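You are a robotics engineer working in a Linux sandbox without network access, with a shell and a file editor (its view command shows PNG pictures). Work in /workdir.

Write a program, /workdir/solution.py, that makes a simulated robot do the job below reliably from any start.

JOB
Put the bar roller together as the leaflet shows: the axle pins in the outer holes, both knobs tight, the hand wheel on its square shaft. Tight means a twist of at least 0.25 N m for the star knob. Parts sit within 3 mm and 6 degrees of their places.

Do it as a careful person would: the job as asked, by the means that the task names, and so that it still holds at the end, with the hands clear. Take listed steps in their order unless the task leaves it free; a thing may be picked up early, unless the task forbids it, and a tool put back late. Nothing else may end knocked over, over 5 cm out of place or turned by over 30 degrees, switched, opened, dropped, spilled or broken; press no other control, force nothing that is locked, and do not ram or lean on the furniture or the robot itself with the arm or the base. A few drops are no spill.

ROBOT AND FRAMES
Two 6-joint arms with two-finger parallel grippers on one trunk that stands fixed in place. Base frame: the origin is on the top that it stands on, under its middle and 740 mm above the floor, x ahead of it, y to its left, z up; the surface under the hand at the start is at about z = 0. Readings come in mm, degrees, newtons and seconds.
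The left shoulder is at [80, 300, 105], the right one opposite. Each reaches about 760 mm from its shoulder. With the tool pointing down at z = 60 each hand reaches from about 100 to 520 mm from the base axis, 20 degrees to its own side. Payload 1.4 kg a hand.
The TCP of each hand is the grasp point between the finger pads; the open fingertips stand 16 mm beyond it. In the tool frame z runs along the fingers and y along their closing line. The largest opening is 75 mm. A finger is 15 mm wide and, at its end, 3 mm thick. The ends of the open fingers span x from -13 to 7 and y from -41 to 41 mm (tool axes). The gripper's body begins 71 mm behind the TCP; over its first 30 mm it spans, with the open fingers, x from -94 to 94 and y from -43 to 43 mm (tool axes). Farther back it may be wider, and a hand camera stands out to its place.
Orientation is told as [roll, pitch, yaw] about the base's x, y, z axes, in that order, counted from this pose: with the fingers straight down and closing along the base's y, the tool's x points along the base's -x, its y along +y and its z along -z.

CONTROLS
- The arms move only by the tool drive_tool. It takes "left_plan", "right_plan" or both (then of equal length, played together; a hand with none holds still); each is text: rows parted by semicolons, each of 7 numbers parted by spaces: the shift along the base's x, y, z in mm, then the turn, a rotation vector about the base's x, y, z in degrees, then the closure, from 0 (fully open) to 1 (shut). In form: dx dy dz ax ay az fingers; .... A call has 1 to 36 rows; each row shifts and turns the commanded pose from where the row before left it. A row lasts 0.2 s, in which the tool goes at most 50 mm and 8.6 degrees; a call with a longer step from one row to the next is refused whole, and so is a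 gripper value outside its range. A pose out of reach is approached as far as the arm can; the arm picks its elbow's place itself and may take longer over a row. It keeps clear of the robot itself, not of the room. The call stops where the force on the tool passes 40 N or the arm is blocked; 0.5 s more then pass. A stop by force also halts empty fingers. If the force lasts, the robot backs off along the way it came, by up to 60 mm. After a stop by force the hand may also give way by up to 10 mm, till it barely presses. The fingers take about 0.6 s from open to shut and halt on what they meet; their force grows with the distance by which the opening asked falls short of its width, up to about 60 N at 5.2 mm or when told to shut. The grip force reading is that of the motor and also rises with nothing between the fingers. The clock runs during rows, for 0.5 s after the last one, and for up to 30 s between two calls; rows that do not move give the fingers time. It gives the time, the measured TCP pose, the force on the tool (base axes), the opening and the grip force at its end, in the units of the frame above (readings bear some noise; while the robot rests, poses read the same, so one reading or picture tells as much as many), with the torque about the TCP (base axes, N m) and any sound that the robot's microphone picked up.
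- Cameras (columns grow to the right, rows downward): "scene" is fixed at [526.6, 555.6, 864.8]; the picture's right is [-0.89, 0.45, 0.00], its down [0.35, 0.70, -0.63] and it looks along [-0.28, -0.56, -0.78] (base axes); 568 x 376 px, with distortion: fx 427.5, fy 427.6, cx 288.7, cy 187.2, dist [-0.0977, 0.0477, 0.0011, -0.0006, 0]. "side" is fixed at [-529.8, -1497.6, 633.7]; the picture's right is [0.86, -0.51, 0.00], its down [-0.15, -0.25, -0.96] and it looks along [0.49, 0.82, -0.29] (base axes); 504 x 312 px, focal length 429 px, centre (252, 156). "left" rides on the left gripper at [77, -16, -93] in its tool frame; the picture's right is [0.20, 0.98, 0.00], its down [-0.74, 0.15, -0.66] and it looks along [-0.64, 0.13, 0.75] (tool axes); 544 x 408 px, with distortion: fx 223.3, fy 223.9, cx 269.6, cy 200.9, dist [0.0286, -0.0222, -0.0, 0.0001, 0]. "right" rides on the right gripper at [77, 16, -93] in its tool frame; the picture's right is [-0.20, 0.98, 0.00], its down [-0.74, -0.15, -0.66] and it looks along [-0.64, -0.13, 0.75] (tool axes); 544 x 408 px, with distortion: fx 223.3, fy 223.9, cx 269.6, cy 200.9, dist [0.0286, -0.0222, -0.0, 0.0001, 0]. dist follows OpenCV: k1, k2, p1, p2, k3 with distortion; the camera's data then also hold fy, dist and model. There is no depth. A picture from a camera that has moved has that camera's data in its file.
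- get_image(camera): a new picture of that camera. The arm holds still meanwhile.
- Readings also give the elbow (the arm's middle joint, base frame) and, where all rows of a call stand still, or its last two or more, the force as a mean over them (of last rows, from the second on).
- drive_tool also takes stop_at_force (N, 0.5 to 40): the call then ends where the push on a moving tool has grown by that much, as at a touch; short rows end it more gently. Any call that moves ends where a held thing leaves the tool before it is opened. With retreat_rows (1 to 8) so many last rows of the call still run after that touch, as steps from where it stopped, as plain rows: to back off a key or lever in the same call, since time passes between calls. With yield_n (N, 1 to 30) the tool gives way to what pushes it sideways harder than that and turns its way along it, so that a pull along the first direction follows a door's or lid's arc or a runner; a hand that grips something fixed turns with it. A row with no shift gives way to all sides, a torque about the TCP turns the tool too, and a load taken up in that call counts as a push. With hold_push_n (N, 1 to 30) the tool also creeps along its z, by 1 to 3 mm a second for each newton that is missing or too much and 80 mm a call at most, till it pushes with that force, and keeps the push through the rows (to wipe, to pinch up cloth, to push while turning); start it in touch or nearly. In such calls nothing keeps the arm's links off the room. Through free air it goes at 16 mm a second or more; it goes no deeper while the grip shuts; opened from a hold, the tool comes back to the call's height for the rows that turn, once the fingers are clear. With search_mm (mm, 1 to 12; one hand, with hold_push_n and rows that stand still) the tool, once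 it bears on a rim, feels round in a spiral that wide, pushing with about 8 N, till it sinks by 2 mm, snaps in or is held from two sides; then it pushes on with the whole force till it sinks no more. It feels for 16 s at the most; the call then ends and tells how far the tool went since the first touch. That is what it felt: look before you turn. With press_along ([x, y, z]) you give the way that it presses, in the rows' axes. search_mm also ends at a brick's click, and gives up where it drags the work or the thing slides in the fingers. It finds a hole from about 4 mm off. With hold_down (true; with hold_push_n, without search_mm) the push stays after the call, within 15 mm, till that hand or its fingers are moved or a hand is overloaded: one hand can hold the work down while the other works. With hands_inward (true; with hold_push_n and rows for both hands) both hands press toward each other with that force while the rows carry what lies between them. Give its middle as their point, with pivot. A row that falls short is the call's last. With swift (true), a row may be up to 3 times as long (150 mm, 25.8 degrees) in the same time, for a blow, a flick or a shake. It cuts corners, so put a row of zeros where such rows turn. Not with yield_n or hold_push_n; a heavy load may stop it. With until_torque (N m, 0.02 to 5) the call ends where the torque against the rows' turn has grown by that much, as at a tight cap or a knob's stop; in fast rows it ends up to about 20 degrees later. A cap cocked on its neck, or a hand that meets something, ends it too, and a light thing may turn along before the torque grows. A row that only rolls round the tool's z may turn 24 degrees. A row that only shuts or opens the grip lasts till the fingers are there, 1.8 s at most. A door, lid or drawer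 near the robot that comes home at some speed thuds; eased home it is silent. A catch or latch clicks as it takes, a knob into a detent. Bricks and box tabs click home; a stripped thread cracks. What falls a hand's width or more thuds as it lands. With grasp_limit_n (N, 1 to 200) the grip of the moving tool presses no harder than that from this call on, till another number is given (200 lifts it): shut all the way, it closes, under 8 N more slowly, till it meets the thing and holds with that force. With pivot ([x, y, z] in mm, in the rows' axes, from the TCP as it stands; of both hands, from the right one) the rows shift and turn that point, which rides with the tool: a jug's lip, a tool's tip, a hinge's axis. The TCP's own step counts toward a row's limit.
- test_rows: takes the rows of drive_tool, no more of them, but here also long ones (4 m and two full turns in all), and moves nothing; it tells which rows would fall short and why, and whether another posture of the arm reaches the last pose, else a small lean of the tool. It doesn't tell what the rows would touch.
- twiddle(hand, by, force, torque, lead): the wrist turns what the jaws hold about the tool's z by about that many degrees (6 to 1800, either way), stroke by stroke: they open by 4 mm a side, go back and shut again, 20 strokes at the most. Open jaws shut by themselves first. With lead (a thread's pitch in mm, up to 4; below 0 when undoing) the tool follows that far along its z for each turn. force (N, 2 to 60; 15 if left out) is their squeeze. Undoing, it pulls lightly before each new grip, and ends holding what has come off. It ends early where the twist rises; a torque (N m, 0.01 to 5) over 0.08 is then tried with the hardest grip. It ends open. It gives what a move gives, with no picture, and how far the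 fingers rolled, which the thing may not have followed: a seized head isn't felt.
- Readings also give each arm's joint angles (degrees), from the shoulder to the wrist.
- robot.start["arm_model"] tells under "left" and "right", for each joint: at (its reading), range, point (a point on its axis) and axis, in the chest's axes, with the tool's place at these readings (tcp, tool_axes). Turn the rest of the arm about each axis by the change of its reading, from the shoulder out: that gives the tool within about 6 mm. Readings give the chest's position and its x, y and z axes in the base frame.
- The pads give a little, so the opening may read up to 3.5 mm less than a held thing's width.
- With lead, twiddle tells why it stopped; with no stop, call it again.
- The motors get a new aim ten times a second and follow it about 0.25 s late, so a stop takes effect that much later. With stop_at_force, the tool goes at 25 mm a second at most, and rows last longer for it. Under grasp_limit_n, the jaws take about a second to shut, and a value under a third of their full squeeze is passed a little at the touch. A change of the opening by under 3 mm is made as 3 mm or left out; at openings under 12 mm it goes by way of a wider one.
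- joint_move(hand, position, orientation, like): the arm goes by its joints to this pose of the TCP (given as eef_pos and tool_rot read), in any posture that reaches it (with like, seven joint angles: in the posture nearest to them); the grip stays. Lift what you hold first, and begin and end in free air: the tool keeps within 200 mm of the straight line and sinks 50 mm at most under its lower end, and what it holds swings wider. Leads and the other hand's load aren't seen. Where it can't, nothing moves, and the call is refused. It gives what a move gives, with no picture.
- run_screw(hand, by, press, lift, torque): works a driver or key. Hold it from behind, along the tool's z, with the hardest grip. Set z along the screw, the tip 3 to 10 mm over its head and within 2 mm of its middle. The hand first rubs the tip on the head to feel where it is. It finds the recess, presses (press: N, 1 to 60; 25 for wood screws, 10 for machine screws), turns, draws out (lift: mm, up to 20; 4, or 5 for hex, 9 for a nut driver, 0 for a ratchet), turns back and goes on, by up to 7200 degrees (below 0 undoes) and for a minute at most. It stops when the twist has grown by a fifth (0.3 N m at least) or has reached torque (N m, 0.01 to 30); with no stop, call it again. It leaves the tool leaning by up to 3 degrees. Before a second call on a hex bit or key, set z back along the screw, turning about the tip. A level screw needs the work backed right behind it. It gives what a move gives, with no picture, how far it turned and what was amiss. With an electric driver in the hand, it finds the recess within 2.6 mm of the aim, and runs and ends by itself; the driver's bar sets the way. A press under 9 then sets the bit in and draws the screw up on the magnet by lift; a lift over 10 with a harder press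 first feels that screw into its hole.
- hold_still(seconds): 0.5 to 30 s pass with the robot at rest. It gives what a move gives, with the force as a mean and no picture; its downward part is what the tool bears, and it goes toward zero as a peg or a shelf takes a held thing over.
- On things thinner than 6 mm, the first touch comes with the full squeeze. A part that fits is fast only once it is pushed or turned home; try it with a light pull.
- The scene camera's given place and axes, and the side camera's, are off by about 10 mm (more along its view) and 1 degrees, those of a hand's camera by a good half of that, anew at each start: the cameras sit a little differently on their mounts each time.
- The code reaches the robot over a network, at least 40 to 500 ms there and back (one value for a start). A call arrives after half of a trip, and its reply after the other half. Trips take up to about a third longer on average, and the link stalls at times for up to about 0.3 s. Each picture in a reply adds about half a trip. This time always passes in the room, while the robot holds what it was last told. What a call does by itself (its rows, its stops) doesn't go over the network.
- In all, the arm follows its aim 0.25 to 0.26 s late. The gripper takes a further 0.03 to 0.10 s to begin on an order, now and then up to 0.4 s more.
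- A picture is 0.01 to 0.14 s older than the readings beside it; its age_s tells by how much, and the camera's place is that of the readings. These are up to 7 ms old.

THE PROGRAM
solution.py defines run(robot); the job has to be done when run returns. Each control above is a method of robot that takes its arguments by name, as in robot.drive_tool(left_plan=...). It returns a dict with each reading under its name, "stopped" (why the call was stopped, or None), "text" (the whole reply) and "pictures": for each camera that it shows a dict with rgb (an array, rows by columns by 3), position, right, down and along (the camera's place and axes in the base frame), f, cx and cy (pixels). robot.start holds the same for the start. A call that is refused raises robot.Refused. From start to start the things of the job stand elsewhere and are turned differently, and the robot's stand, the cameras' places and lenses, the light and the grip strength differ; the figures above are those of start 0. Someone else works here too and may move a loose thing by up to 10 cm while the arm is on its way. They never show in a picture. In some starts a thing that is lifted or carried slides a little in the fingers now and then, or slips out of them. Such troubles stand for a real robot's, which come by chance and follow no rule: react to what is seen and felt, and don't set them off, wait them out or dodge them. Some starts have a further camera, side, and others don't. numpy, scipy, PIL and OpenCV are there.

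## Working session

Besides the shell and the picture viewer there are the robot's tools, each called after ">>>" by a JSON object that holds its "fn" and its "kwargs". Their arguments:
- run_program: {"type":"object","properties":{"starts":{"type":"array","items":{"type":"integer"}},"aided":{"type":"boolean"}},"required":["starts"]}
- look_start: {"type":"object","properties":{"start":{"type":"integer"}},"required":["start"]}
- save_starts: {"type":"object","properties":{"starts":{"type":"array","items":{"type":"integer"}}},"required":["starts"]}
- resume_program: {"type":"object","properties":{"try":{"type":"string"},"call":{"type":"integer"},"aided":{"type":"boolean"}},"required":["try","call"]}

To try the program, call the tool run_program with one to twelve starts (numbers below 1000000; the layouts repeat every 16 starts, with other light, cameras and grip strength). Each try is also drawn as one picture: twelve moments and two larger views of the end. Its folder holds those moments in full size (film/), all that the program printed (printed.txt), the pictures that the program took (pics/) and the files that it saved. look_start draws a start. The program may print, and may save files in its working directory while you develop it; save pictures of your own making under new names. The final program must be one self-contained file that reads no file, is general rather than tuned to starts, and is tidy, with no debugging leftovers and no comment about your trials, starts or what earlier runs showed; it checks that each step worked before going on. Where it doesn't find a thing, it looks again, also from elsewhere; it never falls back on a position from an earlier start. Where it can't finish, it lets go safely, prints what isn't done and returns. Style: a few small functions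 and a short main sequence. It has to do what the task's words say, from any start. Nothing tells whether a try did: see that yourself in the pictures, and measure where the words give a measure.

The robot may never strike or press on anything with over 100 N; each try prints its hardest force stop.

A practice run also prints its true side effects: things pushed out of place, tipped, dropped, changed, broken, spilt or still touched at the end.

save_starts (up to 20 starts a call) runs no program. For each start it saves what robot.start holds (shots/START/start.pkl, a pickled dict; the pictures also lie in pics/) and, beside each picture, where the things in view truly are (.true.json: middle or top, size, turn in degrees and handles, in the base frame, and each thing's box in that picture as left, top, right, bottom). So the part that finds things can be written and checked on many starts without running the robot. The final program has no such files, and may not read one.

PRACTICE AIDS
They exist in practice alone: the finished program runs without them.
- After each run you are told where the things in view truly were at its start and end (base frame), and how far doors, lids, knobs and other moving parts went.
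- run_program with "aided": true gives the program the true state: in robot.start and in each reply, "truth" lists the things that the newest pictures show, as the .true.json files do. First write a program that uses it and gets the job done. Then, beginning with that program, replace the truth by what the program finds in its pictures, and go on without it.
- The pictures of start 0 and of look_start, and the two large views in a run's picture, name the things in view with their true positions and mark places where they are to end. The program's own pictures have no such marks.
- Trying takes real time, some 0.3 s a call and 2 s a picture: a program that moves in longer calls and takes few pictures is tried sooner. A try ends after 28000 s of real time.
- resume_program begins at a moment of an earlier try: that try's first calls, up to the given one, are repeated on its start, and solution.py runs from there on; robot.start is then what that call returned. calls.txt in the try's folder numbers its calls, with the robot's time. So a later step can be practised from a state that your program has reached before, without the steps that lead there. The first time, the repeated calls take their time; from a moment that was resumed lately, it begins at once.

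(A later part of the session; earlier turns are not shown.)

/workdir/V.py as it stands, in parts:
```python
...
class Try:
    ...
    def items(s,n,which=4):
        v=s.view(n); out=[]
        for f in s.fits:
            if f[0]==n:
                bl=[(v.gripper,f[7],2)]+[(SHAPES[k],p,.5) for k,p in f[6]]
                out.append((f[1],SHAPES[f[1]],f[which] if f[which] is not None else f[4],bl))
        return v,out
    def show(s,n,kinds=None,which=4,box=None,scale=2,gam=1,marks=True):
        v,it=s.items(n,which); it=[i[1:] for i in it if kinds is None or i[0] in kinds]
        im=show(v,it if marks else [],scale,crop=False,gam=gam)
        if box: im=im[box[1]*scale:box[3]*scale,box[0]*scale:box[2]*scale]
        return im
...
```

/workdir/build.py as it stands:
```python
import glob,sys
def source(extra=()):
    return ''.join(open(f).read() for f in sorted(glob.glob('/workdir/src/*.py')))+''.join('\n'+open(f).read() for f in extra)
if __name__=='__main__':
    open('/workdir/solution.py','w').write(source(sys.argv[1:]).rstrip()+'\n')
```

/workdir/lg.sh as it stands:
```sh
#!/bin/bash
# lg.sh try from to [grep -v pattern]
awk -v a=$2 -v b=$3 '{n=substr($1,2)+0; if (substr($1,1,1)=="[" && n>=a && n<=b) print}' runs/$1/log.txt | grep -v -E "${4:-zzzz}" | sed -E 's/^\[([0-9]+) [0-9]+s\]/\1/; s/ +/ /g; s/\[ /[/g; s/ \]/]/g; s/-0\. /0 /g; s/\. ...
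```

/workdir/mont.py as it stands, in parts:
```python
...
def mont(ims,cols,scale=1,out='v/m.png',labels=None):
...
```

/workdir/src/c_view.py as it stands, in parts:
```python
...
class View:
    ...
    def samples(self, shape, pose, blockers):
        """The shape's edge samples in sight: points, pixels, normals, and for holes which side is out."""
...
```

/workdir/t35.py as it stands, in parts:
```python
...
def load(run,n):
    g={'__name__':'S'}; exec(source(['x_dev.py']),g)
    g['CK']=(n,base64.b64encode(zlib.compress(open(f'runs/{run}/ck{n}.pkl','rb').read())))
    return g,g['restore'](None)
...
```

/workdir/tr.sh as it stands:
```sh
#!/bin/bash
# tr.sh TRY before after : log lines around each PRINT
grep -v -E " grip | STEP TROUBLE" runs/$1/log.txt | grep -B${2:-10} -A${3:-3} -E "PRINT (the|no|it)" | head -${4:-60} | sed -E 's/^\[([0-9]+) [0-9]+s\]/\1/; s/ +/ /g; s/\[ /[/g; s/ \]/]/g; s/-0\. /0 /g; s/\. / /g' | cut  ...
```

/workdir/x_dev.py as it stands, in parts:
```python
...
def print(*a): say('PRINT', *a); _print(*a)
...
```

```bash
cd /workdir && ./lg.sh 029_start31 97 260 "glide .* L$| grip " | cut -c1-175
```

```text
97 STEP TROUBLE
98 travel left [0 -30 110 80 90 0.] [215.1 303.8 191.6]
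100 travel right [0 -30 110 80 90 0.] [221.8 -291.3 194.7]
139 find pin True [242.9 28.8 6 -48.1 80.4 48.]
139 STEP pin (0, -66)
144 plan pin left 5.9 tilt 55 RELAY [210 -60 0 0 0 -120.]
145 travel left [21.8 13.2 119.8 51.1 55.4 84.4] [270.6 79.6 55.2]
146 pin ?? 0.39/1.1/97 [242.9 28.8 6 -48.1 80.4 48.] TRUE 259 58 z-1 t90 y-33
148 pin ?? 0.41/1.1/97 [242.9 28.8 6 -48.1 80.4 48.] TRUE 259 58 z-1 t90 y-33
151 pin ?? 0.42/1.7/95 [242.9 28.8 6 -48.1 80.4 48.] TRUE 259 58 z-1 t90 y-33
153 pin ?? 0.41/2.6/61 H[37.6 0.2 42.7 -0.4 54.8 -0.2] B[-72.1 205.7 6 -48 80.3 47.9] TRUE 263 56 z-1 t90 y-29
153 pin ok 0.43/2.7/60 H[36.8 3 42.3 -1.7 54.3 0.9] B[-74.1 207.8 5.8 -46.8 80.3 46.5] TRUE 263 56 z-1 t90 y-29
155 pin ?? 0.38/2.4/59 H[37.6 0.2 42.7 -0.4 54.8 -0.2] B[-72.9 205.4 38.9 -48 80.3 47.8] TRUE 262 56 z32 t90 y-29
155 pin ?? 0.33/2.7/60 H[37.6 0.2 42.7 -0.4 54.8 -0.2] B[-72.9 205.4 38.9 -48 80.3 47.8] TRUE 262 56 z32 t90 y-29
156 travel left [50.6 8.4 112 33.4 39.5 -55.1] [215.2 -43.5 91.7]
157 pin ok 0.69/1.4/57 H[37.1 0.9 42.2 -0.5 54.5 -0.5] B[-106.4 122.1 34.5 0.4 1.5 -119.3] TRUE 211 -56 z35 t178 y-126
164 pin ok 0.83/0.7/58 H[37.4 0.4 42.2 -0.4 54.7 -0.2] B[-105.2 116 9 0.3 0.2 -120.2] TRUE 212 -61 z10 t179 y-126
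174 pin ok 0.83/1.0/60 H[37.4 0.7 42.1 -0.5 54.7 -0.3] B[-105.1 116.1 2.7 0.2 -0.1 -120.1] TRUE 212 -61 z3 t179 y-126
176 glide [0.4 -1.2 2.9] [-0.2 -0.2 0.5] F [0.7, -0.2, 4.1] 
177 pin ok 0.82/0.8/58 H[37.4 0.4 42 -0.4 54.8 -0.3] B[-104.6 114.8 -0.9 0.3 -0.7 -120.4] TRUE 212 -62 z0 t179 y-127
180 pin ok 0.85/1.1/93 [211.3 -59.7 0 0 0 -120.4] TRUE 213 -62 z0 t180 y-127
181 glide [1.2 0.4 -1.3] [-0.2 -0.1 -0.] F [-0.1, -1.0, -4.3] 
182 pin ok 0.62/0.7/102 [211.5 -59.5 0 0 0 -120.4] TRUE 213 -62 z0 t180 y-127
183 travel left [0 -30 110 80 90 0.] [217.2 299.6 189.4]
187 plan pin right 0.8 tilt 10 
188 travel right [57.4 3.3 107 59.6 93.7 10.2] [206.6 -62.6 94.4]
189 pin ok 0.61/0.5/94 [212.1 -58 0 0 0 -120.4] TRUE 213 -62 z0 t180 y-127
191 pin ok 0.63/0.4/94 [212 -57.9 0 0 0 -120.4] TRUE 213 -62 z0 t180 y-127
195 pin ok 0.62/1.3/98 [212 -58 0 0 0 -120.4] TRUE 213 -62 z0 t180 y-127
200 pin ok 0.43/3.2/59 H[11.9 2.1 52.8 17.6 4.3 165.7] B[-106.1 118.2 0.2 -2.8 1 -121.9] TRUE 213 -62 z0 t180 y-127
202 pin ok 0.72/0.5/56 H[9.6 0.4 53.4 14.9 2.3 164.6] B[-103.9 117.7 37.9 -0.6 0 -120.6] TRUE 212 -62 z38 t180 y-127
203 travel right [12.2 -1.5 109.6 62 93.8 9.6] [318.3 -243.4 105.5]
204 pin ok 0.86/0.6/56 H[9.9 -0.2 53.3 15.2 1.8 164.1] B[3 -67.4 51.2 -0.1 -0.6 -164.9] TRUE 319 -247 z51 t180 y-169
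207 pin ok 0.75/1.0/55 H[10 -0.4 53.9 15 1.7 164.1] B[0.1 -66.7 37.8 0.2 -0.2 -165.1] TRUE 316 -247 z38 t180 y-169
216 pin ok 0.85/2.0/59 H[14.2 0.4 52 20.3 2.6 163.7] B[-4.4 -65.5 31.5 -5.3 1.1 -165.1] TRUE 316 -246 z31 t180 y-169
218 glide [-0.9 -0.5 2.5] [-0.2 0 0.1] F [-0.3, -0.3, 5.0] 
219 pin ok 0.55/1.3/53 H[15.2 0.6 51.5 21.4 3.5 164.3] B[-1.9 -66.2 27.9 -0.9 1.5 -165.8] TRUE 318 -247 z27 t176 y-169
220 glide [-1.6 -0.5 6.8] [-0.4 0.1 0.5] F [3.2, 1.2, 8.9] 
221 pin ok 0.56/1.2/54 H[15.2 0.7 51.6 21.4 3.4 164.2] B[-1.9 -66.1 27.8 -0.1 0.8 -165.4] TRUE 317 -247 z27 t175 y-169
222 glide [-2 -0.4 -0.9] [-0.2 0.6 0.5] F [-3.0, -0.4, -2.6] 
223 pin ok 0.58/2.3/62 H[16.5 1 51 23 3.9 164.3] B[-4 -65.9 30.7 -2.5 1.1 -165.7] TRUE 317 -247 z30 t176 y-169
227 glide [0.1 -0.6 2.5] [0 -0.4 -0.1] F [-0.6, -0.4, 5.1] 
228 pin ok 0.76/3.0/45 H[8.5 -0.1 55 15.3 1.9 164.1] B[9.2 -67 26.8 8.1 -2.1 -163.6] TRUE 320 -247 z27 t174 y-168
229 glide [6.6 -0.3 6.5] [0.2 -2.1 -0.4] F [-5.0, -1.2, 1.0] 
230 pin ok 0.62/0.6/52 H[8.8 0.2 54.6 15.8 2.2 164.3] B[8.4 -67 26.7 2.6 -0.7 -164.7] TRUE 322 -247 z28 t177 y-169
231 glide [-0.7 -1.3 -0.7] [0.5 -0.1 -0.5] F [-4.7, -2.0, -2.0] 
232 pin ok 0.65/0.6/54 H[8.7 0.1 54.6 15.7 2 164.] B[-0.5 -68.8 29.8 0.1 -1.2 -164.6] TRUE 314 -248 z31 t179 y-169
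236 glide [0.4 -0.5 -1.] [0.2 -0.1 -0.] F [1.7, 1.1, 2.4] 
237 pin ok 0.66/0.5/33 H[8.6 -0.1 54.6 15.6 1.8 164.] B[0.4 -65.9 22.2 0.2 -0.3 -164.8] TRUE 315 -245 z23 t179 y-169
238 glide [0.4 0.7 -0.5] [0.1 0 -0.1] F [1.3, 0.8, 3.2] 
239 pin ok 0.73/0.5/26 H[8.3 0 54.7 15.3 1.9 164.1] B[0.6 -65.6 15 0.2 -0.1 -165.] TRUE 315 -245 z16 t179 y-169
240 glide [0.6 0.4 2.5] [-0.1 -0.1 -0.3] F [-1.1, 0.7, 5.2] 
241 pin ok 0.73/0.4/21 H[8.3 0 54.7 15.3 2 164.1] B[0.8 -65.6 10.7 0.2 0.1 -164.7] TRUE 315 -245 z12 t179 y-169
244 pin ok 0.80/0.8/68 B[0 -65.8 12 0.2 -0.2 -164.7] TRUE 316 -246 z12 t180 y-169
245 glide [-1.4 -0.3 -0.4] [0 0 -0.] F [-0.1, -0.2, -2.5] 
246 pin ok 0.73/0.5/68 B[-0.1 -65.8 11.9 0.3 -0.3 -164.7] TRUE 316 -246 z12 t180 y-169
247 travel right [0 -30 110 80 90 0.] [218.5 -294 190.5]
248 STEP END
248 PRINT calls 248 sim 320 s cpu 35 s
```

```bash
cd /workdir && python3 - <<'EOF'
from V import *
T=Try('029_start31'); ims=[]
for n in (146,151,216):
    v,it=T.items(n,3); it=[i for i in it if i[0]=='pin'][-1]; px=v.samples(*it[1:])[1]; c=px.mean(0).astype(int); box=(c[0]-60,max(c[1]-60,0),c[0]+60,c[1]+60)
    ims+=[T.show(n,['pin'],3,box,4,0.7,False),T.show(n,['pin'],3,box,4,0.7)]
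mont(ims[::2]+ims[1::2],3)
EOF
```

```text
(no output)
```

View /workdir/v/m.png

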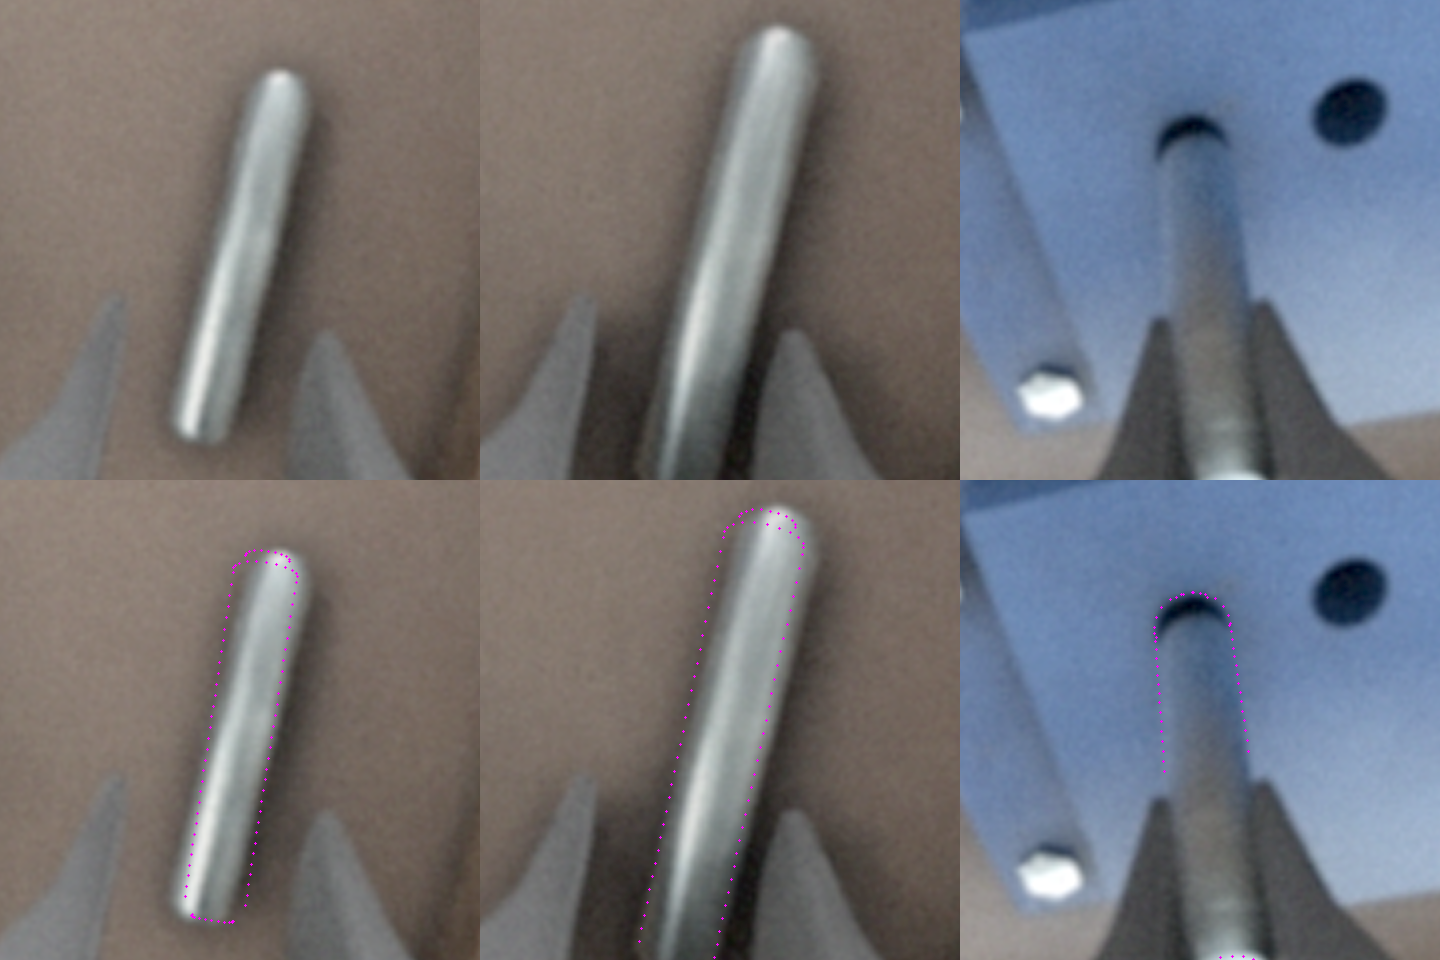

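```bash
cd /workdir && for d in runs/02[0-8]_start*; do [ -f $d/log.txt ] && grep -B3 "PRINT the .* slipped" $d/log.txt | sed -E 's/ +/ /g; s/\[ /[/g' | grep -v "^--" | cut -c1-165 | sed "s|^|${d#runs/} |" | grep -v PRINT; done | sed 's/; the commanded pose is now the measured one//' | head -70
```

```text
023_start9 [146 232s] grip right 0 -> 10.9 50.3
023_start9 [147 232s] pin ok 0.67/2.5/21 H[9.3 -0.6 52.7 12.7 4.7 134.3] B[-182.7 241.8 6.7 0.2 -0. -56.3] TRUE 134 61 z5 t1 y-57
023_start9 [148 235s] !! drive_tool ['stopped in row 6 (right hand): the held thing left the tool']
027_start20 [884 1314s] glide [-3.2 1. -11.2] [-0.2 1.3 0.1] F [-6.0, 3.1, -3.8] L
027_start20 [885 1314s] wheel ok 0.88/0.9/305 H[1.5 -0.6 26.2 -5.6 14.5 -45. ] B[236.3 -314.7 26.4 0.3 1.1 34.5] TRUE 502 -494 z22 t1 y-146
027_start20 [886 1317s] !! drive_tool ['stopped in row 5 (right hand): the held thing left the tool']
027_start28 [170 209s] glide [-1.5 -2.8 -6.1] [-0. 1. -0.1] F [1.4, 3.4, -4.7] L
027_start28 [171 209s] idle roller ok 0.64/3.6/166 H[11.5 -0.2 37.3 5. 9.2 60.2] B[-104.9 92. 11.4 -1.1 0.6 1.5] TRUE 212 12 z10 t1 y-73
027_start28 [172 212s] !! drive_tool ['stopped in row 6 (right hand): the held thing left the tool']
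028_start28 [318 366s] drive roller ok 0.71/0.7/269 [218.5 -75.4 0. -0. 0.1 -4.3] TRUE 222 -72 z0 t0 y151
028_start28 [319 368s] grip right 0 -> 14.4 51.4
028_start28 [320 368s] drive roller ok 0.76/1.2/201 H[11.4 -0.1 67.1 3.4 9.5 43.6] B[-94. 8.6 0.2 0.3 0. -1.9] TRUE 222 -72 z0 t0 y151
028_start29 [277 368s] grip right 0 -> 14.6 50.1
028_start29 [278 368s] drive roller ok 0.83/1.2/202 H[18. 0.4 65.5 6.1 14.5 47.2] B[79.6 186.6 0.5 0. 0.2 -5.4] TRUE 396 7 z0 t0 y-3
028_start29 [279 372s] !! drive_tool ['stopped in row 8 (right hand): the held thing left the tool']
028_start31 [95 138s] glide [-0.2 -1.9 -4.6] [0. 0.8 -0. ] F [-0.4, -3.5, -5.2] L
028_start31 [96 138s] pin ok 0.80/0.6/65 H[24. 0.3 49.4 -36.3 4.8 -161.3] B[-101.9 312.1 39.4 -1.2 -1.4 -124. ] TRUE 214 133 z38 t1 y-124
028_start31 [97 141s] !! drive_tool ['stopped in row 5 (right hand): the held thing left the tool']
```

```bash
cd /workdir && python3 - <<'EOF'
import pickle,glob,numpy as np,os
np.set_printoptions(precision=0,suppress=True,linewidth=200)
for d in sorted(glob.glob('runs/02[0-8]_start*')):
    if not os.path.exists(d+'/log.pkl'): continue
    C=pickle.load(open(d+'/log.pkl','rb'))[2]
    for k,(n,name,kw,r) in enumerate(C):
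        if r.get('stopped') and 'left the tool' in r['stopped']:
            h=[x for x in kw if x.endswith('plan')][0][:-5]; p=C[k-1][3]
            nxt=[c[3].get('truth') for c in C[k:k+45] if c[3].get('truth')]
            print(d[5:],n,h,r['stopped'][:34],np.array(p.get(h+'_eef_pos',[0])),'->',np.array(r[h+'_eef_pos']),'open',r[h+'_opening'],'dt %.1f'%(r['time']-p.get('time',0)),[l for l in r['text'].split('\n') if 'sound' in l or 'heard' in l])
EOF
for r in 028_start28 028_start29 027_start28 027_start20 023_start9; do echo == $r; grep -A14 "slipped" runs/$r/log.txt | grep -v "travel\|grip" | sed -E 's/ +/ /g; s/\[ /[/g' | cut -c1-150 | head -8; done
```

```text
023_start9 148 right stopped in row 6 (right hand): the [0] -> [122.  63.  99.] open 0.0 dt 234.7 []
023_start9 149 left stopped in row 1 (right hand): the [221. 301. 194.] -> [221. 301. 194.] open 74.9 dt 0.8 []
027_start20 886 right stopped in row 5 (right hand): the [0] -> [ 488. -486.  155.] open 0.0 dt 1316.8 []
027_start28 172 right stopped in row 6 (right hand): the [0] -> [292.   2. 169.] open 0.0 dt 211.9 []
028_start28 322 left stopped in row 1 (right hand): the [222. 299. 195.] -> [222. 299. 195.] open 53.2 dt 0.4 []
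028_start29 279 right stopped in row 8 (right hand): the [0] -> [395.  12. 130.] open 0.0 dt 372.2 []
028_start31 97 right stopped in row 5 (right hand): the [0] -> [299.  39. 137.] open 0.0 dt 140.8 []
== 028_start28
[321 371s] PRINT the drive roller slipped out of the fingers
[321 371s] STEP TROUBLE
[322 372s] !! drive_tool ['stopped in row 1 (right hand): the held thing left the tool; the commanded pose is now the measured one']
[322 372s] PRINT the left arm was stopped: stopped in row 1 (right hand): the held thing left the tool; the commanded pose is now the measured one
[322 372s] STEP TROUBLE
[323 373s] glide [1.3 -0.4 -1.5] [0.1 0.4 0.1] F [-1.3, -1.2, -3.0] 
[366 427s] find drive roller True [218.5 -78.1 0. -0.1 0. -19.2]
[369 436s] plan drive roller right 2.6 tilt 15 
== 028_start29
[279 372s] PRINT the drive roller slipped out of the fingers
[279 372s] STEP TROUBLE
[321 433s] find drive roller True [384.7 5.8 -0. -0.1 -0. -2.4]
[324 442s] plan drive roller right 3.2 tilt 15 
[326 446s] drive roller ok 0.76/1.6/270 [383.6 7. -0. -0.1 0. -0.7] TRUE 392 4 z0 t0 y-3
[327 447s] glide [4. -0.4 0.1] [0.2 -0.3 0.4] F [-6.5, -5.6, -4.2] L
[328 448s] glide [2.9 0.4 0.5] [0.3 -0.2 -0. ] F [6.4, 6.2, 4.0] L
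[329 448s] drive roller ok 0.73/1.4/269 [383.7 6.9 -0. -0.1 0. -1. ] TRUE 392 4 z0 t0 y-3
== 027_start28
[172 212s] PRINT the idle roller slipped out of the fingers
[172 212s] STEP TROUBLE
[215 266s] find leaflet False False
[215 266s] find wheel True [556.3 -319.4 -0.1 -0.1 0.1 70. ]
[215 266s] find knob True [427.5 -323.6 -0. 0. 0. 26.9]
[215 266s] find idle roller True [235.9 6.2 0. 0. 0. -0. ]
[218 284s] plan idle roller left 2.4 tilt 10 
[220 286s] idle roller ok 0.72/3.0/172 [179.2 172. 0.1 0. 0.1 -0. ] TRUE 176 175 z0 t0 y118
== 027_start20
[886 1317s] PRINT the wheel slipped out of the fingers
[886 1317s] STEP TROUBLE
[928 1375s] find wheel True [508.5 -493.4 -0. -0. 0.1 34.1]
[937 1392s] plan wheel right 1.8 tilt 15 
[939 1395s] wheel ok 0.82/1.7/388 [507.9 -492.7 -0. -0.1 0.1 34.2] TRUE 502 -493 z0 t0 y-147
[940 1397s] glide [-3.2 2.1 0.7] [0.1 0.3 0.2] F [-6.0, 2.5, -0.8] L
[941 1398s] glide [-1.2 -0.8 -0.7] [0.1 0.1 0.1] F [1.3, 0.2, 0.8] L
== 023_start9
[148 235s] PRINT the pin slipped out of the fingers
[148 235s] STEP TROUBLE
[149 236s] !! drive_tool ['stopped in row 1 (right hand): the held thing left the tool; the commanded pose is now the measured one']
[149 236s] PRINT the left arm was stopped: stopped in row 1 (right hand): the held thing left the tool; the commanded pose is now the measured one
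[149 236s] STEP TROUBLE
[150 237s] glide [1.7 -0.2 -1.5] [-0.1 0.4 0. ] F [-1.4, 0.7, -3.6] 
[195 318s] plan pin right 1.6 tilt 15 
[197 325s] block ok 0.63/5.4/108 [146.7 35.5 0.1 -0.1 0.1 -58. ] TRUE 145 44 z0 t0 y-57
```

```bash
cd /workdir && cp -r src old/src_029 && python3 build.py x_dev.py && python3 t7.py 0 8
```

```text
0 ba le(-7,3,1) wh(0,2,0) co(-1,2,0) bl(-5,0,1) dr(-4,1,5) kn(-2,0,0) kn(-3,3,1) id(-6,1,-0) id(-4,3,-0) [-0.2  -0.27] [-0.3  -0.64] 29s
8 ba le(-6,-1,-0) wh(-6,-2,-1) co(-7,1,-0) bl(-3,-1,-0) dr(-3,-1,-10) kn(-6,0,-1) kn(-6,0,-0) id(-3,-2,-0) id(-4,2,0) [ 0.06 -0.95] [-0.06 -0.81] 27s
```

>>> {"fn": "run_program", "kwargs": {"starts": [21,32,33,34,36,38,39,40,42,43], "aided": true}}

```text
start 21: the program ran to its end; ended at 1320 s after 877 calls; force stops 0; side effects: none; picture: runs/030_start21/film.png
truly, at the start (base frame, mm): axle pin middle [344.0, 382.0, 39.0], turned -123.0 degrees; idle roller middle [163.0, 79.0, 15.0], turned 91.0 degrees; axle pin middle [319.0, 344.0, 39.0], turned -123.0 degrees; idle roller middle [98.0, 119.0, 15.0], turned -164.0 degrees; drive roller middle [263.0, -54.0, 51.0], turned -27.0 degrees; cover plate middle [297.0, -256.0, 15.0], turned 131.0 degrees; hand wheel middle [500.0, -197.0, 14.0], turned -148.0 degrees; star knob middle [101.0, -169.0, 11.0], turned -96.0 degrees; star knob middle [233.0, 115.0, 11.0], turned 106.0 degrees; axle block middle [308.0, 328.0, 11.0], turned -123.0 degrees; leaflet middle [588.0, 231.0, 133.0], turned -93.0 degrees
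truly, at the end (base frame, mm): axle pin middle [316.0, -46.0, 46.0], turned -165.0 degrees; idle roller middle [316.0, -47.0, 43.0], turned 43.0 degrees; axle pin middle [316.0, 86.0, 46.0], turned -165.0 degrees; idle roller middle [316.0, 86.0, 43.0], turned -76.0 degrees; drive roller middle [368.0, 20.0, 64.0], turned 45.0 degrees; cover plate middle [344.0, 20.0, 75.0], turned -90.0 degrees; hand wheel middle [368.0, 20.0, 108.0], turned -137.0 degrees; star knob middle [372.0, -56.0, 79.0], turned 92.0 degrees; star knob middle [372.0, 96.0, 79.0], turned -114.0 degrees; axle block middle [308.0, 327.0, 11.0], turned -123.0 degrees; leaflet middle [588.0, 231.0, 133.0], turned -93.0 degrees
the idle roller slipped out of the fingers
The bar roller is put together.
calls 877 sim 1320 s cpu 221 s

start 32: the program ran to its end; ended at 1323 s after 932 calls; force stops 0; side effects: none; picture: runs/030_start32/film.png
truly, at the start (base frame, mm): axle pin middle [202.0, 240.0, 39.0], turned -108.0 degrees; idle roller middle [332.0, 253.0, 15.0], turned -156.0 degrees; axle pin middle [188.0, 198.0, 39.0], turned -108.0 degrees; idle roller middle [451.0, -20.0, 15.0], turned -103.0 degrees; drive roller middle [203.0, -19.0, 51.0], turned 80.0 degrees; cover plate middle [304.0, -359.0, 15.0], turned -91.0 degrees; hand wheel middle [577.0, -326.0, 14.0], turned -169.0 degrees; star knob middle [435.0, -130.0, 11.0], turned 54.0 degrees; star knob middle [217.0, -253.0, 11.0], turned -2.0 degrees; axle block middle [182.0, 179.0, 11.0], turned -108.0 degrees; leaflet middle [601.0, 49.0, 133.0], turned -91.0 degrees
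truly, at the end (base frame, mm): axle pin middle [316.0, -146.0, 46.0], turned 0.0 degrees; idle roller middle [317.0, -14.0, 43.0], turned 160.0 degrees; axle pin middle [316.0, -14.0, 46.0], turned -167.0 degrees; idle roller middle [316.0, -146.0, 43.0], turned -73.0 degrees; drive roller middle [368.0, -80.0, 64.0], turned 58.0 degrees; cover plate middle [342.0, -81.0, 75.0], turned -90.0 degrees; hand wheel middle [368.0, -80.0, 108.0], turned -119.0 degrees; star knob middle [372.0, -156.0, 79.0], turned -122.0 degrees; star knob middle [372.0, -4.0, 79.0], turned -82.0 degrees; axle block middle [182.0, 179.0, 11.0], turned -108.0 degrees
a pose is out of reach
the pin is not where it should be
the wheel is not where it should be
The bar roller is put together.
calls 932 sim 1323 s cpu 224 s

start 33: the program ran to its end; ended at 1421 s after 894 calls; force stops 0; side effects: none; picture: runs/030_start33/film.png
truly, at the start (base frame, mm): axle pin middle [170.0, 146.0, 39.0], turned -100.0 degrees; idle roller middle [325.0, 253.0, 15.0], turned -115.0 degrees; axle pin middle [163.0, 102.0, 39.0], turned -100.0 degrees; idle roller middle [366.0, -131.0, 15.0], turned 94.0 degrees; drive roller middle [338.0, -52.0, 51.0], turned 15.0 degrees; cover plate middle [93.0, -488.0, 15.0], turned 177.0 degrees; hand wheel middle [349.0, -491.0, 14.0], turned -152.0 degrees; star knob middle [44.0, -167.0, 11.0], turned -71.0 degrees; star knob middle [142.0, -246.0, 11.0], turned 77.0 degrees; leaflet middle [511.0, -67.0, 133.0], turned -90.0 degrees; axle block middle [159.0, 82.0, 11.0], turned -100.0 degrees
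truly, at the end (base frame, mm): axle pin middle [216.0, -246.0, 46.0], turned -120.0 degrees; idle roller middle [216.0, -246.0, 43.0], turned -69.0 degrees; axle pin middle [216.0, -114.0, 46.0], turned -105.0 degrees; idle roller middle [216.0, -114.0, 43.0], turned 140.0 degrees; drive roller middle [268.0, -180.0, 64.0], turned 0.0 degrees; cover plate middle [244.0, -180.0, 75.0], turned -90.0 degrees; hand wheel middle [268.0, -180.0, 108.0], turned -88.0 degrees; star knob middle [272.0, -256.0, 79.0], turned 59.0 degrees; star knob middle [272.0, -104.0, 79.0], turned -41.0 degrees; axle block middle [159.0, 82.0, 11.0], turned -100.0 degrees; leaflet middle [511.0, -67.0, 133.0], turned -90.0 degrees
The bar roller is put together.
calls 894 sim 1421 s cpu 222 s

start 34: the program ran to its end; ended at 1237 s after 842 calls; force stops 0; side effects: none; picture: runs/030_start34/film.png
truly, at the start (base frame, mm): axle pin middle [272.0, 255.0, 39.0], turned -90.0 degrees; idle roller middle [358.0, 77.0, 15.0], turned -120.0 degrees; axle pin middle [272.0, 210.0, 39.0], turned -90.0 degrees; idle roller middle [417.0, 189.0, 15.0], turned -22.0 degrees; drive roller middle [173.0, 173.0, 51.0], turned 105.0 degrees; cover plate middle [161.0, 1.0, 15.0], turned 82.0 degrees; hand wheel middle [565.0, -229.0, 14.0], turned 20.0 degrees; star knob middle [425.0, -213.0, 11.0], turned -72.0 degrees; star knob middle [430.0, -302.0, 11.0], turned 163.0 degrees; axle block middle [272.0, 190.0, 11.0], turned -90.0 degrees; leaflet middle [563.0, 91.0, 133.0], turned -91.0 degrees
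truly, at the end (base frame, mm): axle pin middle [316.0, -146.0, 46.0], turned -60.0 degrees; idle roller middle [317.0, -14.0, 43.0], turned 166.0 degrees; axle pin middle [316.0, -14.0, 46.0], turned -120.0 degrees; idle roller middle [316.0, -146.0, 43.0], turned 11.0 degrees; drive roller middle [368.0, -80.0, 64.0], turned 151.0 degrees; cover plate middle [343.0, -81.0, 75.0], turned -90.0 degrees; hand wheel middle [368.0, -80.0, 108.0], turned 57.0 degrees; star knob middle [372.0, -156.0, 79.0], turned -156.0 degrees; star knob middle [372.0, -4.0, 79.0], turned 4.0 degrees; axle block middle [272.0, 190.0, 11.0], turned -90.0 degrees; leaflet middle [563.0, 91.0, 133.0], turned -91.0 degrees
The bar roller is put together.
calls 842 sim 1236 s cpu 201 s

start 36: the program ran to its end; ended at 1562 s after 850 calls; force stops 0; side effects: none; picture: runs/030_start36/film.png
truly, at the start (base frame, mm): axle pin middle [191.0, 157.0, 39.0], turned -96.0 degrees; idle roller middle [411.0, 219.0, 15.0], turned 44.0 degrees; axle pin middle [186.0, 112.0, 39.0], turned -96.0 degrees; idle roller middle [200.0, -41.0, 15.0], turned 176.0 degrees; drive roller middle [356.0, 4.0, 51.0], turned -15.0 degrees; cover plate middle [266.0, -465.0, 15.0], turned 94.0 degrees; hand wheel middle [506.0, -495.0, 14.0], turned -146.0 degrees; star knob middle [374.0, -210.0, 11.0], turned -90.0 degrees; star knob middle [139.0, -174.0, 11.0], turned -78.0 degrees; leaflet middle [527.0, -94.0, 133.0], turned -87.0 degrees; axle block middle [184.0, 92.0, 11.0], turned -96.0 degrees
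truly, at the end (base frame, mm): axle pin middle [266.0, -246.0, 46.0], turned 106.0 degrees; idle roller middle [266.0, -246.0, 43.0], turned -106.0 degrees; axle pin middle [266.0, -114.0, 46.0], turned -120.0 degrees; idle roller middle [266.0, -114.0, 43.0], turned 147.0 degrees; drive roller middle [318.0, -180.0, 64.0], turned -21.0 degrees; cover plate middle [293.0, -180.0, 75.0], turned -90.0 degrees; hand wheel middle [318.0, -180.0, 108.0], turned -109.0 degrees; star knob middle [322.0, -256.0, 79.0], turned 49.0 degrees; star knob middle [322.0, -104.0, 79.0], turned 148.0 degrees; axle block middle [184.0, 92.0, 11.0], turned -96.0 degrees; leaflet middle [527.0, -94.0, 133.0], turned -87.0 degrees
The bar roller is put together.
calls 850 sim 1562 s cpu 217 s

start 38: the program ran to its end; ended at 1296 s after 906 calls; force stops 0; side effects: none; picture: runs/030_start38/film.png
truly, at the start (base frame, mm): axle pin middle [219.0, 244.0, 39.0], turned -92.0 degrees; idle roller middle [334.0, 254.0, 15.0], turned 140.0 degrees; axle pin middle [217.0, 199.0, 39.0], turned -92.0 degrees; idle roller middle [243.0, 26.0, 15.0], turned 177.0 degrees; drive roller middle [104.0, 23.0, 51.0], turned 124.0 degrees; cover plate middle [267.0, -340.0, 15.0], turned -61.0 degrees; hand wheel middle [582.0, -230.0, 14.0], turned 11.0 degrees; star knob middle [124.0, -133.0, 11.0], turned 177.0 degrees; star knob middle [252.0, -64.0, 11.0], turned -140.0 degrees; axle block middle [217.0, 179.0, 11.0], turned -92.0 degrees; leaflet middle [607.0, 113.0, 133.0], turned -89.0 degrees
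truly, at the end (base frame, mm): axle pin middle [316.0, -146.0, 46.0], turned 152.0 degrees; idle roller middle [316.0, -14.0, 43.0], turned 48.0 degrees; axle pin middle [316.0, -14.0, 46.0], turned -136.0 degrees; idle roller middle [316.0, -147.0, 43.0], turned 103.0 degrees; drive roller middle [368.0, -80.0, 64.0], turned 56.0 degrees; cover plate middle [343.0, -80.0, 75.0], turned -90.0 degrees; hand wheel middle [368.0, -80.0, 108.0], turned 61.0 degrees; star knob middle [372.0, -4.0, 79.0], turned -26.0 degrees; star knob middle [372.0, -156.0, 79.0], turned 108.0 degrees; axle block middle [217.0, 179.0, 11.0], turned -92.0 degrees; leaflet middle [607.0, 113.0, 133.0], turned -89.0 degrees
The bar roller is put together.
calls 906 sim 1296 s cpu 189 s

start 39: the program ran to its end; ended at 1177 s after 800 calls; force stops 0; side effects: none; picture: runs/030_start39/film.png
truly, at the start (base frame, mm): axle pin middle [369.0, 337.0, 39.0], turned -97.0 degrees; idle roller middle [256.0, 195.0, 15.0], turned 176.0 degrees; axle pin middle [363.0, 293.0, 39.0], turned -97.0 degrees; idle roller middle [207.0, 104.0, 15.0], turned -82.0 degrees; drive roller middle [147.0, -18.0, 51.0], turned -123.0 degrees; cover plate middle [276.0, -391.0, 15.0], turned 173.0 degrees; hand wheel middle [549.0, -243.0, 14.0], turned 144.0 degrees; star knob middle [214.0, -263.0, 11.0], turned -43.0 degrees; star knob middle [94.0, -95.0, 11.0], turned -112.0 degrees; axle block middle [361.0, 273.0, 11.0], turned -97.0 degrees; leaflet middle [544.0, 95.0, 133.0], turned -94.0 degrees
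truly, at the end (base frame, mm): axle pin middle [316.0, -46.0, 46.0], turned -165.0 degrees; idle roller middle [315.0, -45.0, 43.0], turned 144.0 degrees; axle pin middle [316.0, 86.0, 46.0], turned -135.0 degrees; idle roller middle [317.0, 86.0, 43.0], turned -53.0 degrees; drive roller middle [368.0, 20.0, 64.0], turned -94.0 degrees; cover plate middle [342.0, 20.0, 75.0], turned -90.0 degrees; hand wheel middle [368.0, 20.0, 108.0], turned 173.0 degrees; star knob middle [372.0, -56.0, 79.0], turned -162.0 degrees; star knob middle [372.0, 96.0, 79.0], turned 105.0 degrees; axle block middle [360.0, 273.0, 11.0], turned -97.0 degrees; leaflet middle [544.0, 95.0, 133.0], turned -94.0 degrees
The bar roller is put together.
calls 800 sim 1177 s cpu 197 s

start 40: the program ran to its end; ended at 1855 s after 1009 calls; force stops 0; side effects: none; picture: runs/030_start40/film.png
truly, at the start (base frame, mm): axle pin middle [317.0, 167.0, 39.0], turned -108.0 degrees; idle roller middle [452.0, 195.0, 15.0], turned 129.0 degrees; idle roller middle [73.0, -119.0, 15.0], turned 87.0 degrees; drive roller middle [382.0, 21.0, 22.0], turned 74.0 degrees; cover plate middle [219.0, -442.0, 15.0], turned -6.0 degrees; hand wheel middle [498.0, -422.0, 14.0], turned -44.0 degrees; star knob middle [144.0, -330.0, 11.0], turned 1.0 degrees; star knob middle [231.0, -220.0, 11.0], turned -12.0 degrees; axle block middle [298.0, 105.0, 11.0], turned -108.0 degrees; leaflet middle [556.0, -69.0, 133.0], turned -88.0 degrees
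truly, at the end (base frame, mm): axle pin middle [316.0, -246.0, 46.0], turned -76.0 degrees; idle roller middle [315.0, -246.0, 43.0], turned -82.0 degrees; axle pin middle [316.0, -114.0, 46.0], turned -61.0 degrees; idle roller middle [316.0, -114.0, 43.0], turned 74.0 degrees; drive roller middle [368.0, -180.0, 64.0], turned 165.0 degrees; cover plate middle [343.0, -180.0, 75.0], turned -90.0 degrees; hand wheel middle [368.0, -180.0, 108.0], turned -14.0 degrees; star knob middle [372.0, -104.0, 79.0], turned -20.0 degrees; star knob middle [372.0, -256.0, 79.0], turned 121.0 degrees; axle block middle [298.0, 104.0, 11.0], turned -108.0 degrees; leaflet middle [556.0, -69.0, 133.0], turned -88.0 degrees
The bar roller is put together.
calls 1009 sim 1855 s cpu 269 s

start 42: the program ran to its end; ended at 1657 s after 866 calls; force stops 0; side effects: none; picture: runs/030_start42/film.png
truly, at the start (base frame, mm): axle pin middle [219.0, 241.0, 39.0], turned -82.0 degrees; idle roller middle [230.0, -77.0, 15.0], turned 9.0 degrees; axle pin middle [225.0, 197.0, 39.0], turned -82.0 degrees; idle roller middle [464.0, 23.0, 15.0], turned 21.0 degrees; drive roller middle [368.0, 140.0, 51.0], turned 36.0 degrees; cover plate middle [230.0, -305.0, 15.0], turned -3.0 degrees; hand wheel middle [474.0, -328.0, 14.0], turned -104.0 degrees; star knob middle [116.0, -17.0, 11.0], turned 73.0 degrees; star knob middle [455.0, -190.0, 11.0], turned -168.0 degrees; axle block middle [228.0, 177.0, 11.0], turned -82.0 degrees; leaflet middle [607.0, 27.0, 133.0], turned -90.0 degrees
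truly, at the end (base frame, mm): axle pin middle [316.0, -146.0, 46.0], turned 165.0 degrees; idle roller middle [316.0, -14.0, 43.0], turned 3.0 degrees; axle pin middle [316.0, -14.0, 46.0], turned -72.0 degrees; idle roller middle [316.0, -146.0, 43.0], turned 64.0 degrees; drive roller middle [368.0, -80.0, 64.0], turned -54.0 degrees; cover plate middle [342.0, -81.0, 75.0], turned -90.0 degrees; hand wheel middle [367.0, -80.0, 108.0], turned -56.0 degrees; star knob middle [372.0, -4.0, 79.0], turned 171.0 degrees; star knob middle [372.0, -156.0, 79.0], turned 34.0 degrees; axle block middle [228.0, 177.0, 11.0], turned -82.0 degrees
The bar roller is put together.
calls 866 sim 1656 s cpu 218 s

start 43: the program ran to its end; ended at 1190 s after 766 calls; force stops 0; side effects: none; picture: runs/030_start43/film.png
truly, at the start (base frame, mm): axle pin middle [246.0, 244.0, 39.0], turned -114.0 degrees; idle roller middle [457.0, -22.0, 15.0], turned -144.0 degrees; axle pin middle [228.0, 203.0, 39.0], turned -114.0 degrees; idle roller middle [343.0, 126.0, 15.0], turned 176.0 degrees; drive roller middle [182.0, -16.0, 51.0], turned -36.0 degrees; cover plate middle [261.0, -393.0, 15.0], turned -122.0 degrees; hand wheel middle [469.0, -312.0, 14.0], turned 178.0 degrees; star knob middle [467.0, -105.0, 11.0], turned -79.0 degrees; star knob middle [424.0, -198.0, 11.0], turned -151.0 degrees; axle block middle [220.0, 185.0, 11.0], turned -114.0 degrees; leaflet middle [606.0, 40.0, 133.0], turned -90.0 degrees
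truly, at the end (base frame, mm): axle pin middle [316.0, -146.0, 46.0], turned -75.0 degrees; idle roller middle [316.0, -147.0, 43.0], turned 144.0 degrees; axle pin middle [316.0, -14.0, 46.0], turned -150.0 degrees; idle roller middle [316.0, -14.0, 43.0], turned 178.0 degrees; drive roller middle [368.0, -80.0, 64.0], turned -52.0 degrees; cover plate middle [342.0, -80.0, 75.0], turned -90.0 degrees; hand wheel middle [368.0, -80.0, 108.0], turned 123.0 degrees; star knob middle [372.0, -4.0, 79.0], turned 58.0 degrees; star knob middle [372.0, -156.0, 79.0], turned 91.0 degrees; axle block middle [220.0, 185.0, 11.0], turned -114.0 degrees
The bar roller is put together.
calls 766 sim 1190 s cpu 195 s
```

```bash
cd /workdir && cp -r src old/src_030 && ./tr.sh 030_start32 7 2 50; grep -B12 -A3 "PRINT a pose" runs/030_start32/log.txt | sed -E 's/ +/ /g; s/\[ /[/g' | cut -c1-170
```

```text
124 pin ok 0.78/0.7/69 H[17.6 1.3 65.6 23.1 4.5 165.5] B[19.2 258.7 3.1 0.4 -0.7 164.6] TRUE 332 179 z15 t9 y167
125 glide [-0.2 -0.1 0.1] [-0.1 0.3 -0.1] F [3.1, -1.2, 1.1] 
126 pin ok 0.78/0.4/68 H[17.6 1.5 65.8 22.8 4.4 165.3] B[19 258.6 -3.7 0 -0.2 164.9] TRUE 331 179 z8 t9 y167
129 pin NO 0.28/2.1/85 [330 180 0 0 0 165.2] TRUE 357 160 z-2 t86 y-136
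130 glide [-0.6 0.5 -2.3] [0 0.5 0.1] F [1.0, 0.3, -2.6] 
131 pin NO 0.21/2.1/96 [330 180 0 0 0 165.2] TRUE 356 161 z-1 t90 y-124
132 pin NO 0.25/2.6/96 [330 180 0 0 0 165.2] TRUE 356 161 z-1 t90 y-124
132 PRINT the pin is not where it should be
133 travel left [0 -30 110 80 90 0.] [218.9 302.6 194.7]
135 travel right [0 -30 110 80 90 0.] [216.3 -301.4 192.]
--
828 travel right [0 -30 110 80 90 0.] [222.2 -300.1 194.6]
832 plan wheel right 2.7 tilt 20 
833 travel right [-2.1 52.2 43.7 67 99.1 30.6] [568 -315.7 63.]
834 wheel ok 0.88/2.3/391 [576.5 -326.2 0 -0.2 -0.1 10.5] TRUE 577 -326 z0 t0 y-169
835 glide [0.4 2.2 -1.] [-0.2 0.4 -0.2] F [3.8, 0.0, 2.2] L
836 wheel NO 0.15/0.9/396 [576.5 -326.2 0 -0.2 -0.1 10.5] TRUE 570 -374 z0 t0 y-169
837 wheel NO 0.10/2.1/396 [576.5 -326.2 0 -0.2 -0.1 10.5] TRUE 566 -400 z0 t0 y-169
837 PRINT the wheel is not where it should be
838 travel left [0 -30 110 80 90 0.] [214.8 306.1 193.5]
840 travel right [0 -30 110 80 90 0.] [221.8 -304.9 194.]
[105 136s] pin ok 0.76/0.8/68 [196.9 242.1 5.2 -0.3 -0.1 -107.4] TRUE 202 240 z5 t0 y-108
[106 137s] glide [1. -0.2 -0.1] [0.2 0. -0. ] F [0.1, -2.1, 1.0] L
[107 138s] glide [0.2 -0.7 -0. ] [0.1 -0. -0.5] F [2.0, 0.7, -0.1] L
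[108 139s] glide [0.6 -0.6 0.5] [0.3 -0. -0.2] F [1.5, -0.3, 0.0] L
[109 140s] glide [-0.6 0.7 -0.6] [-0.2 0. 0.2] F [-0.8, -1.8, 0.6] L
[110 140s] glide [-0.1 0.7 -0.3] [-0.1 0. 0.1] F [-3.7, -0.1, -2.9] L
[111 141s] grip left 0 -> 10.8 59.9
[112 141s] pin ok 0.68/1.1/27 H[23.5 -1.3 50.4 35.5 3.8 160.4] B[-112.6 321.2 5.6 0.3 -0.8 -106.9] TRUE 202 241 z5 t0 y-108
[113 144s] glide [0. -0.2 0.7] [0.2 -0.1 -0.2] F [-0.7, 1.0, -2.5] L
[114 144s] pin ok 0.71/0.4/60 H[23.7 -0.6 50.5 35.5 4.1 160.9] B[-113.1 321.1 43.8 0.3 -0.7 -107.2] TRUE 202 240 z43 t1 y-107
[115 149s] travel left [59. 44.1 48.3 62. 81.9 -12.1] [312.7 -140.1 107.3]
[116 149s] pin ok 0.90/3.9/68 H[17.7 1.2 65.5 23.1 4.1 164.9] B[7.7 -70. 37.7 -8.5 5. 118.9] TRUE 319 -141 z49 t1 y121
[116 149s] PRINT a pose is out of reach
[116 149s] STEP TROUBLE
[117 154s] travel left [23.1 -0.4 108.9 53.9 85.7 -2.4] [325.3 178.9 105.6]
[118 154s] pin ok 0.73/0.4/68 H[17.6 1.3 65.7 22.7 4.2 165.2] B[14.6 255.1 38.6 -0.4 0.4 163.7] TRUE 326 176 z50 t9 y165
```

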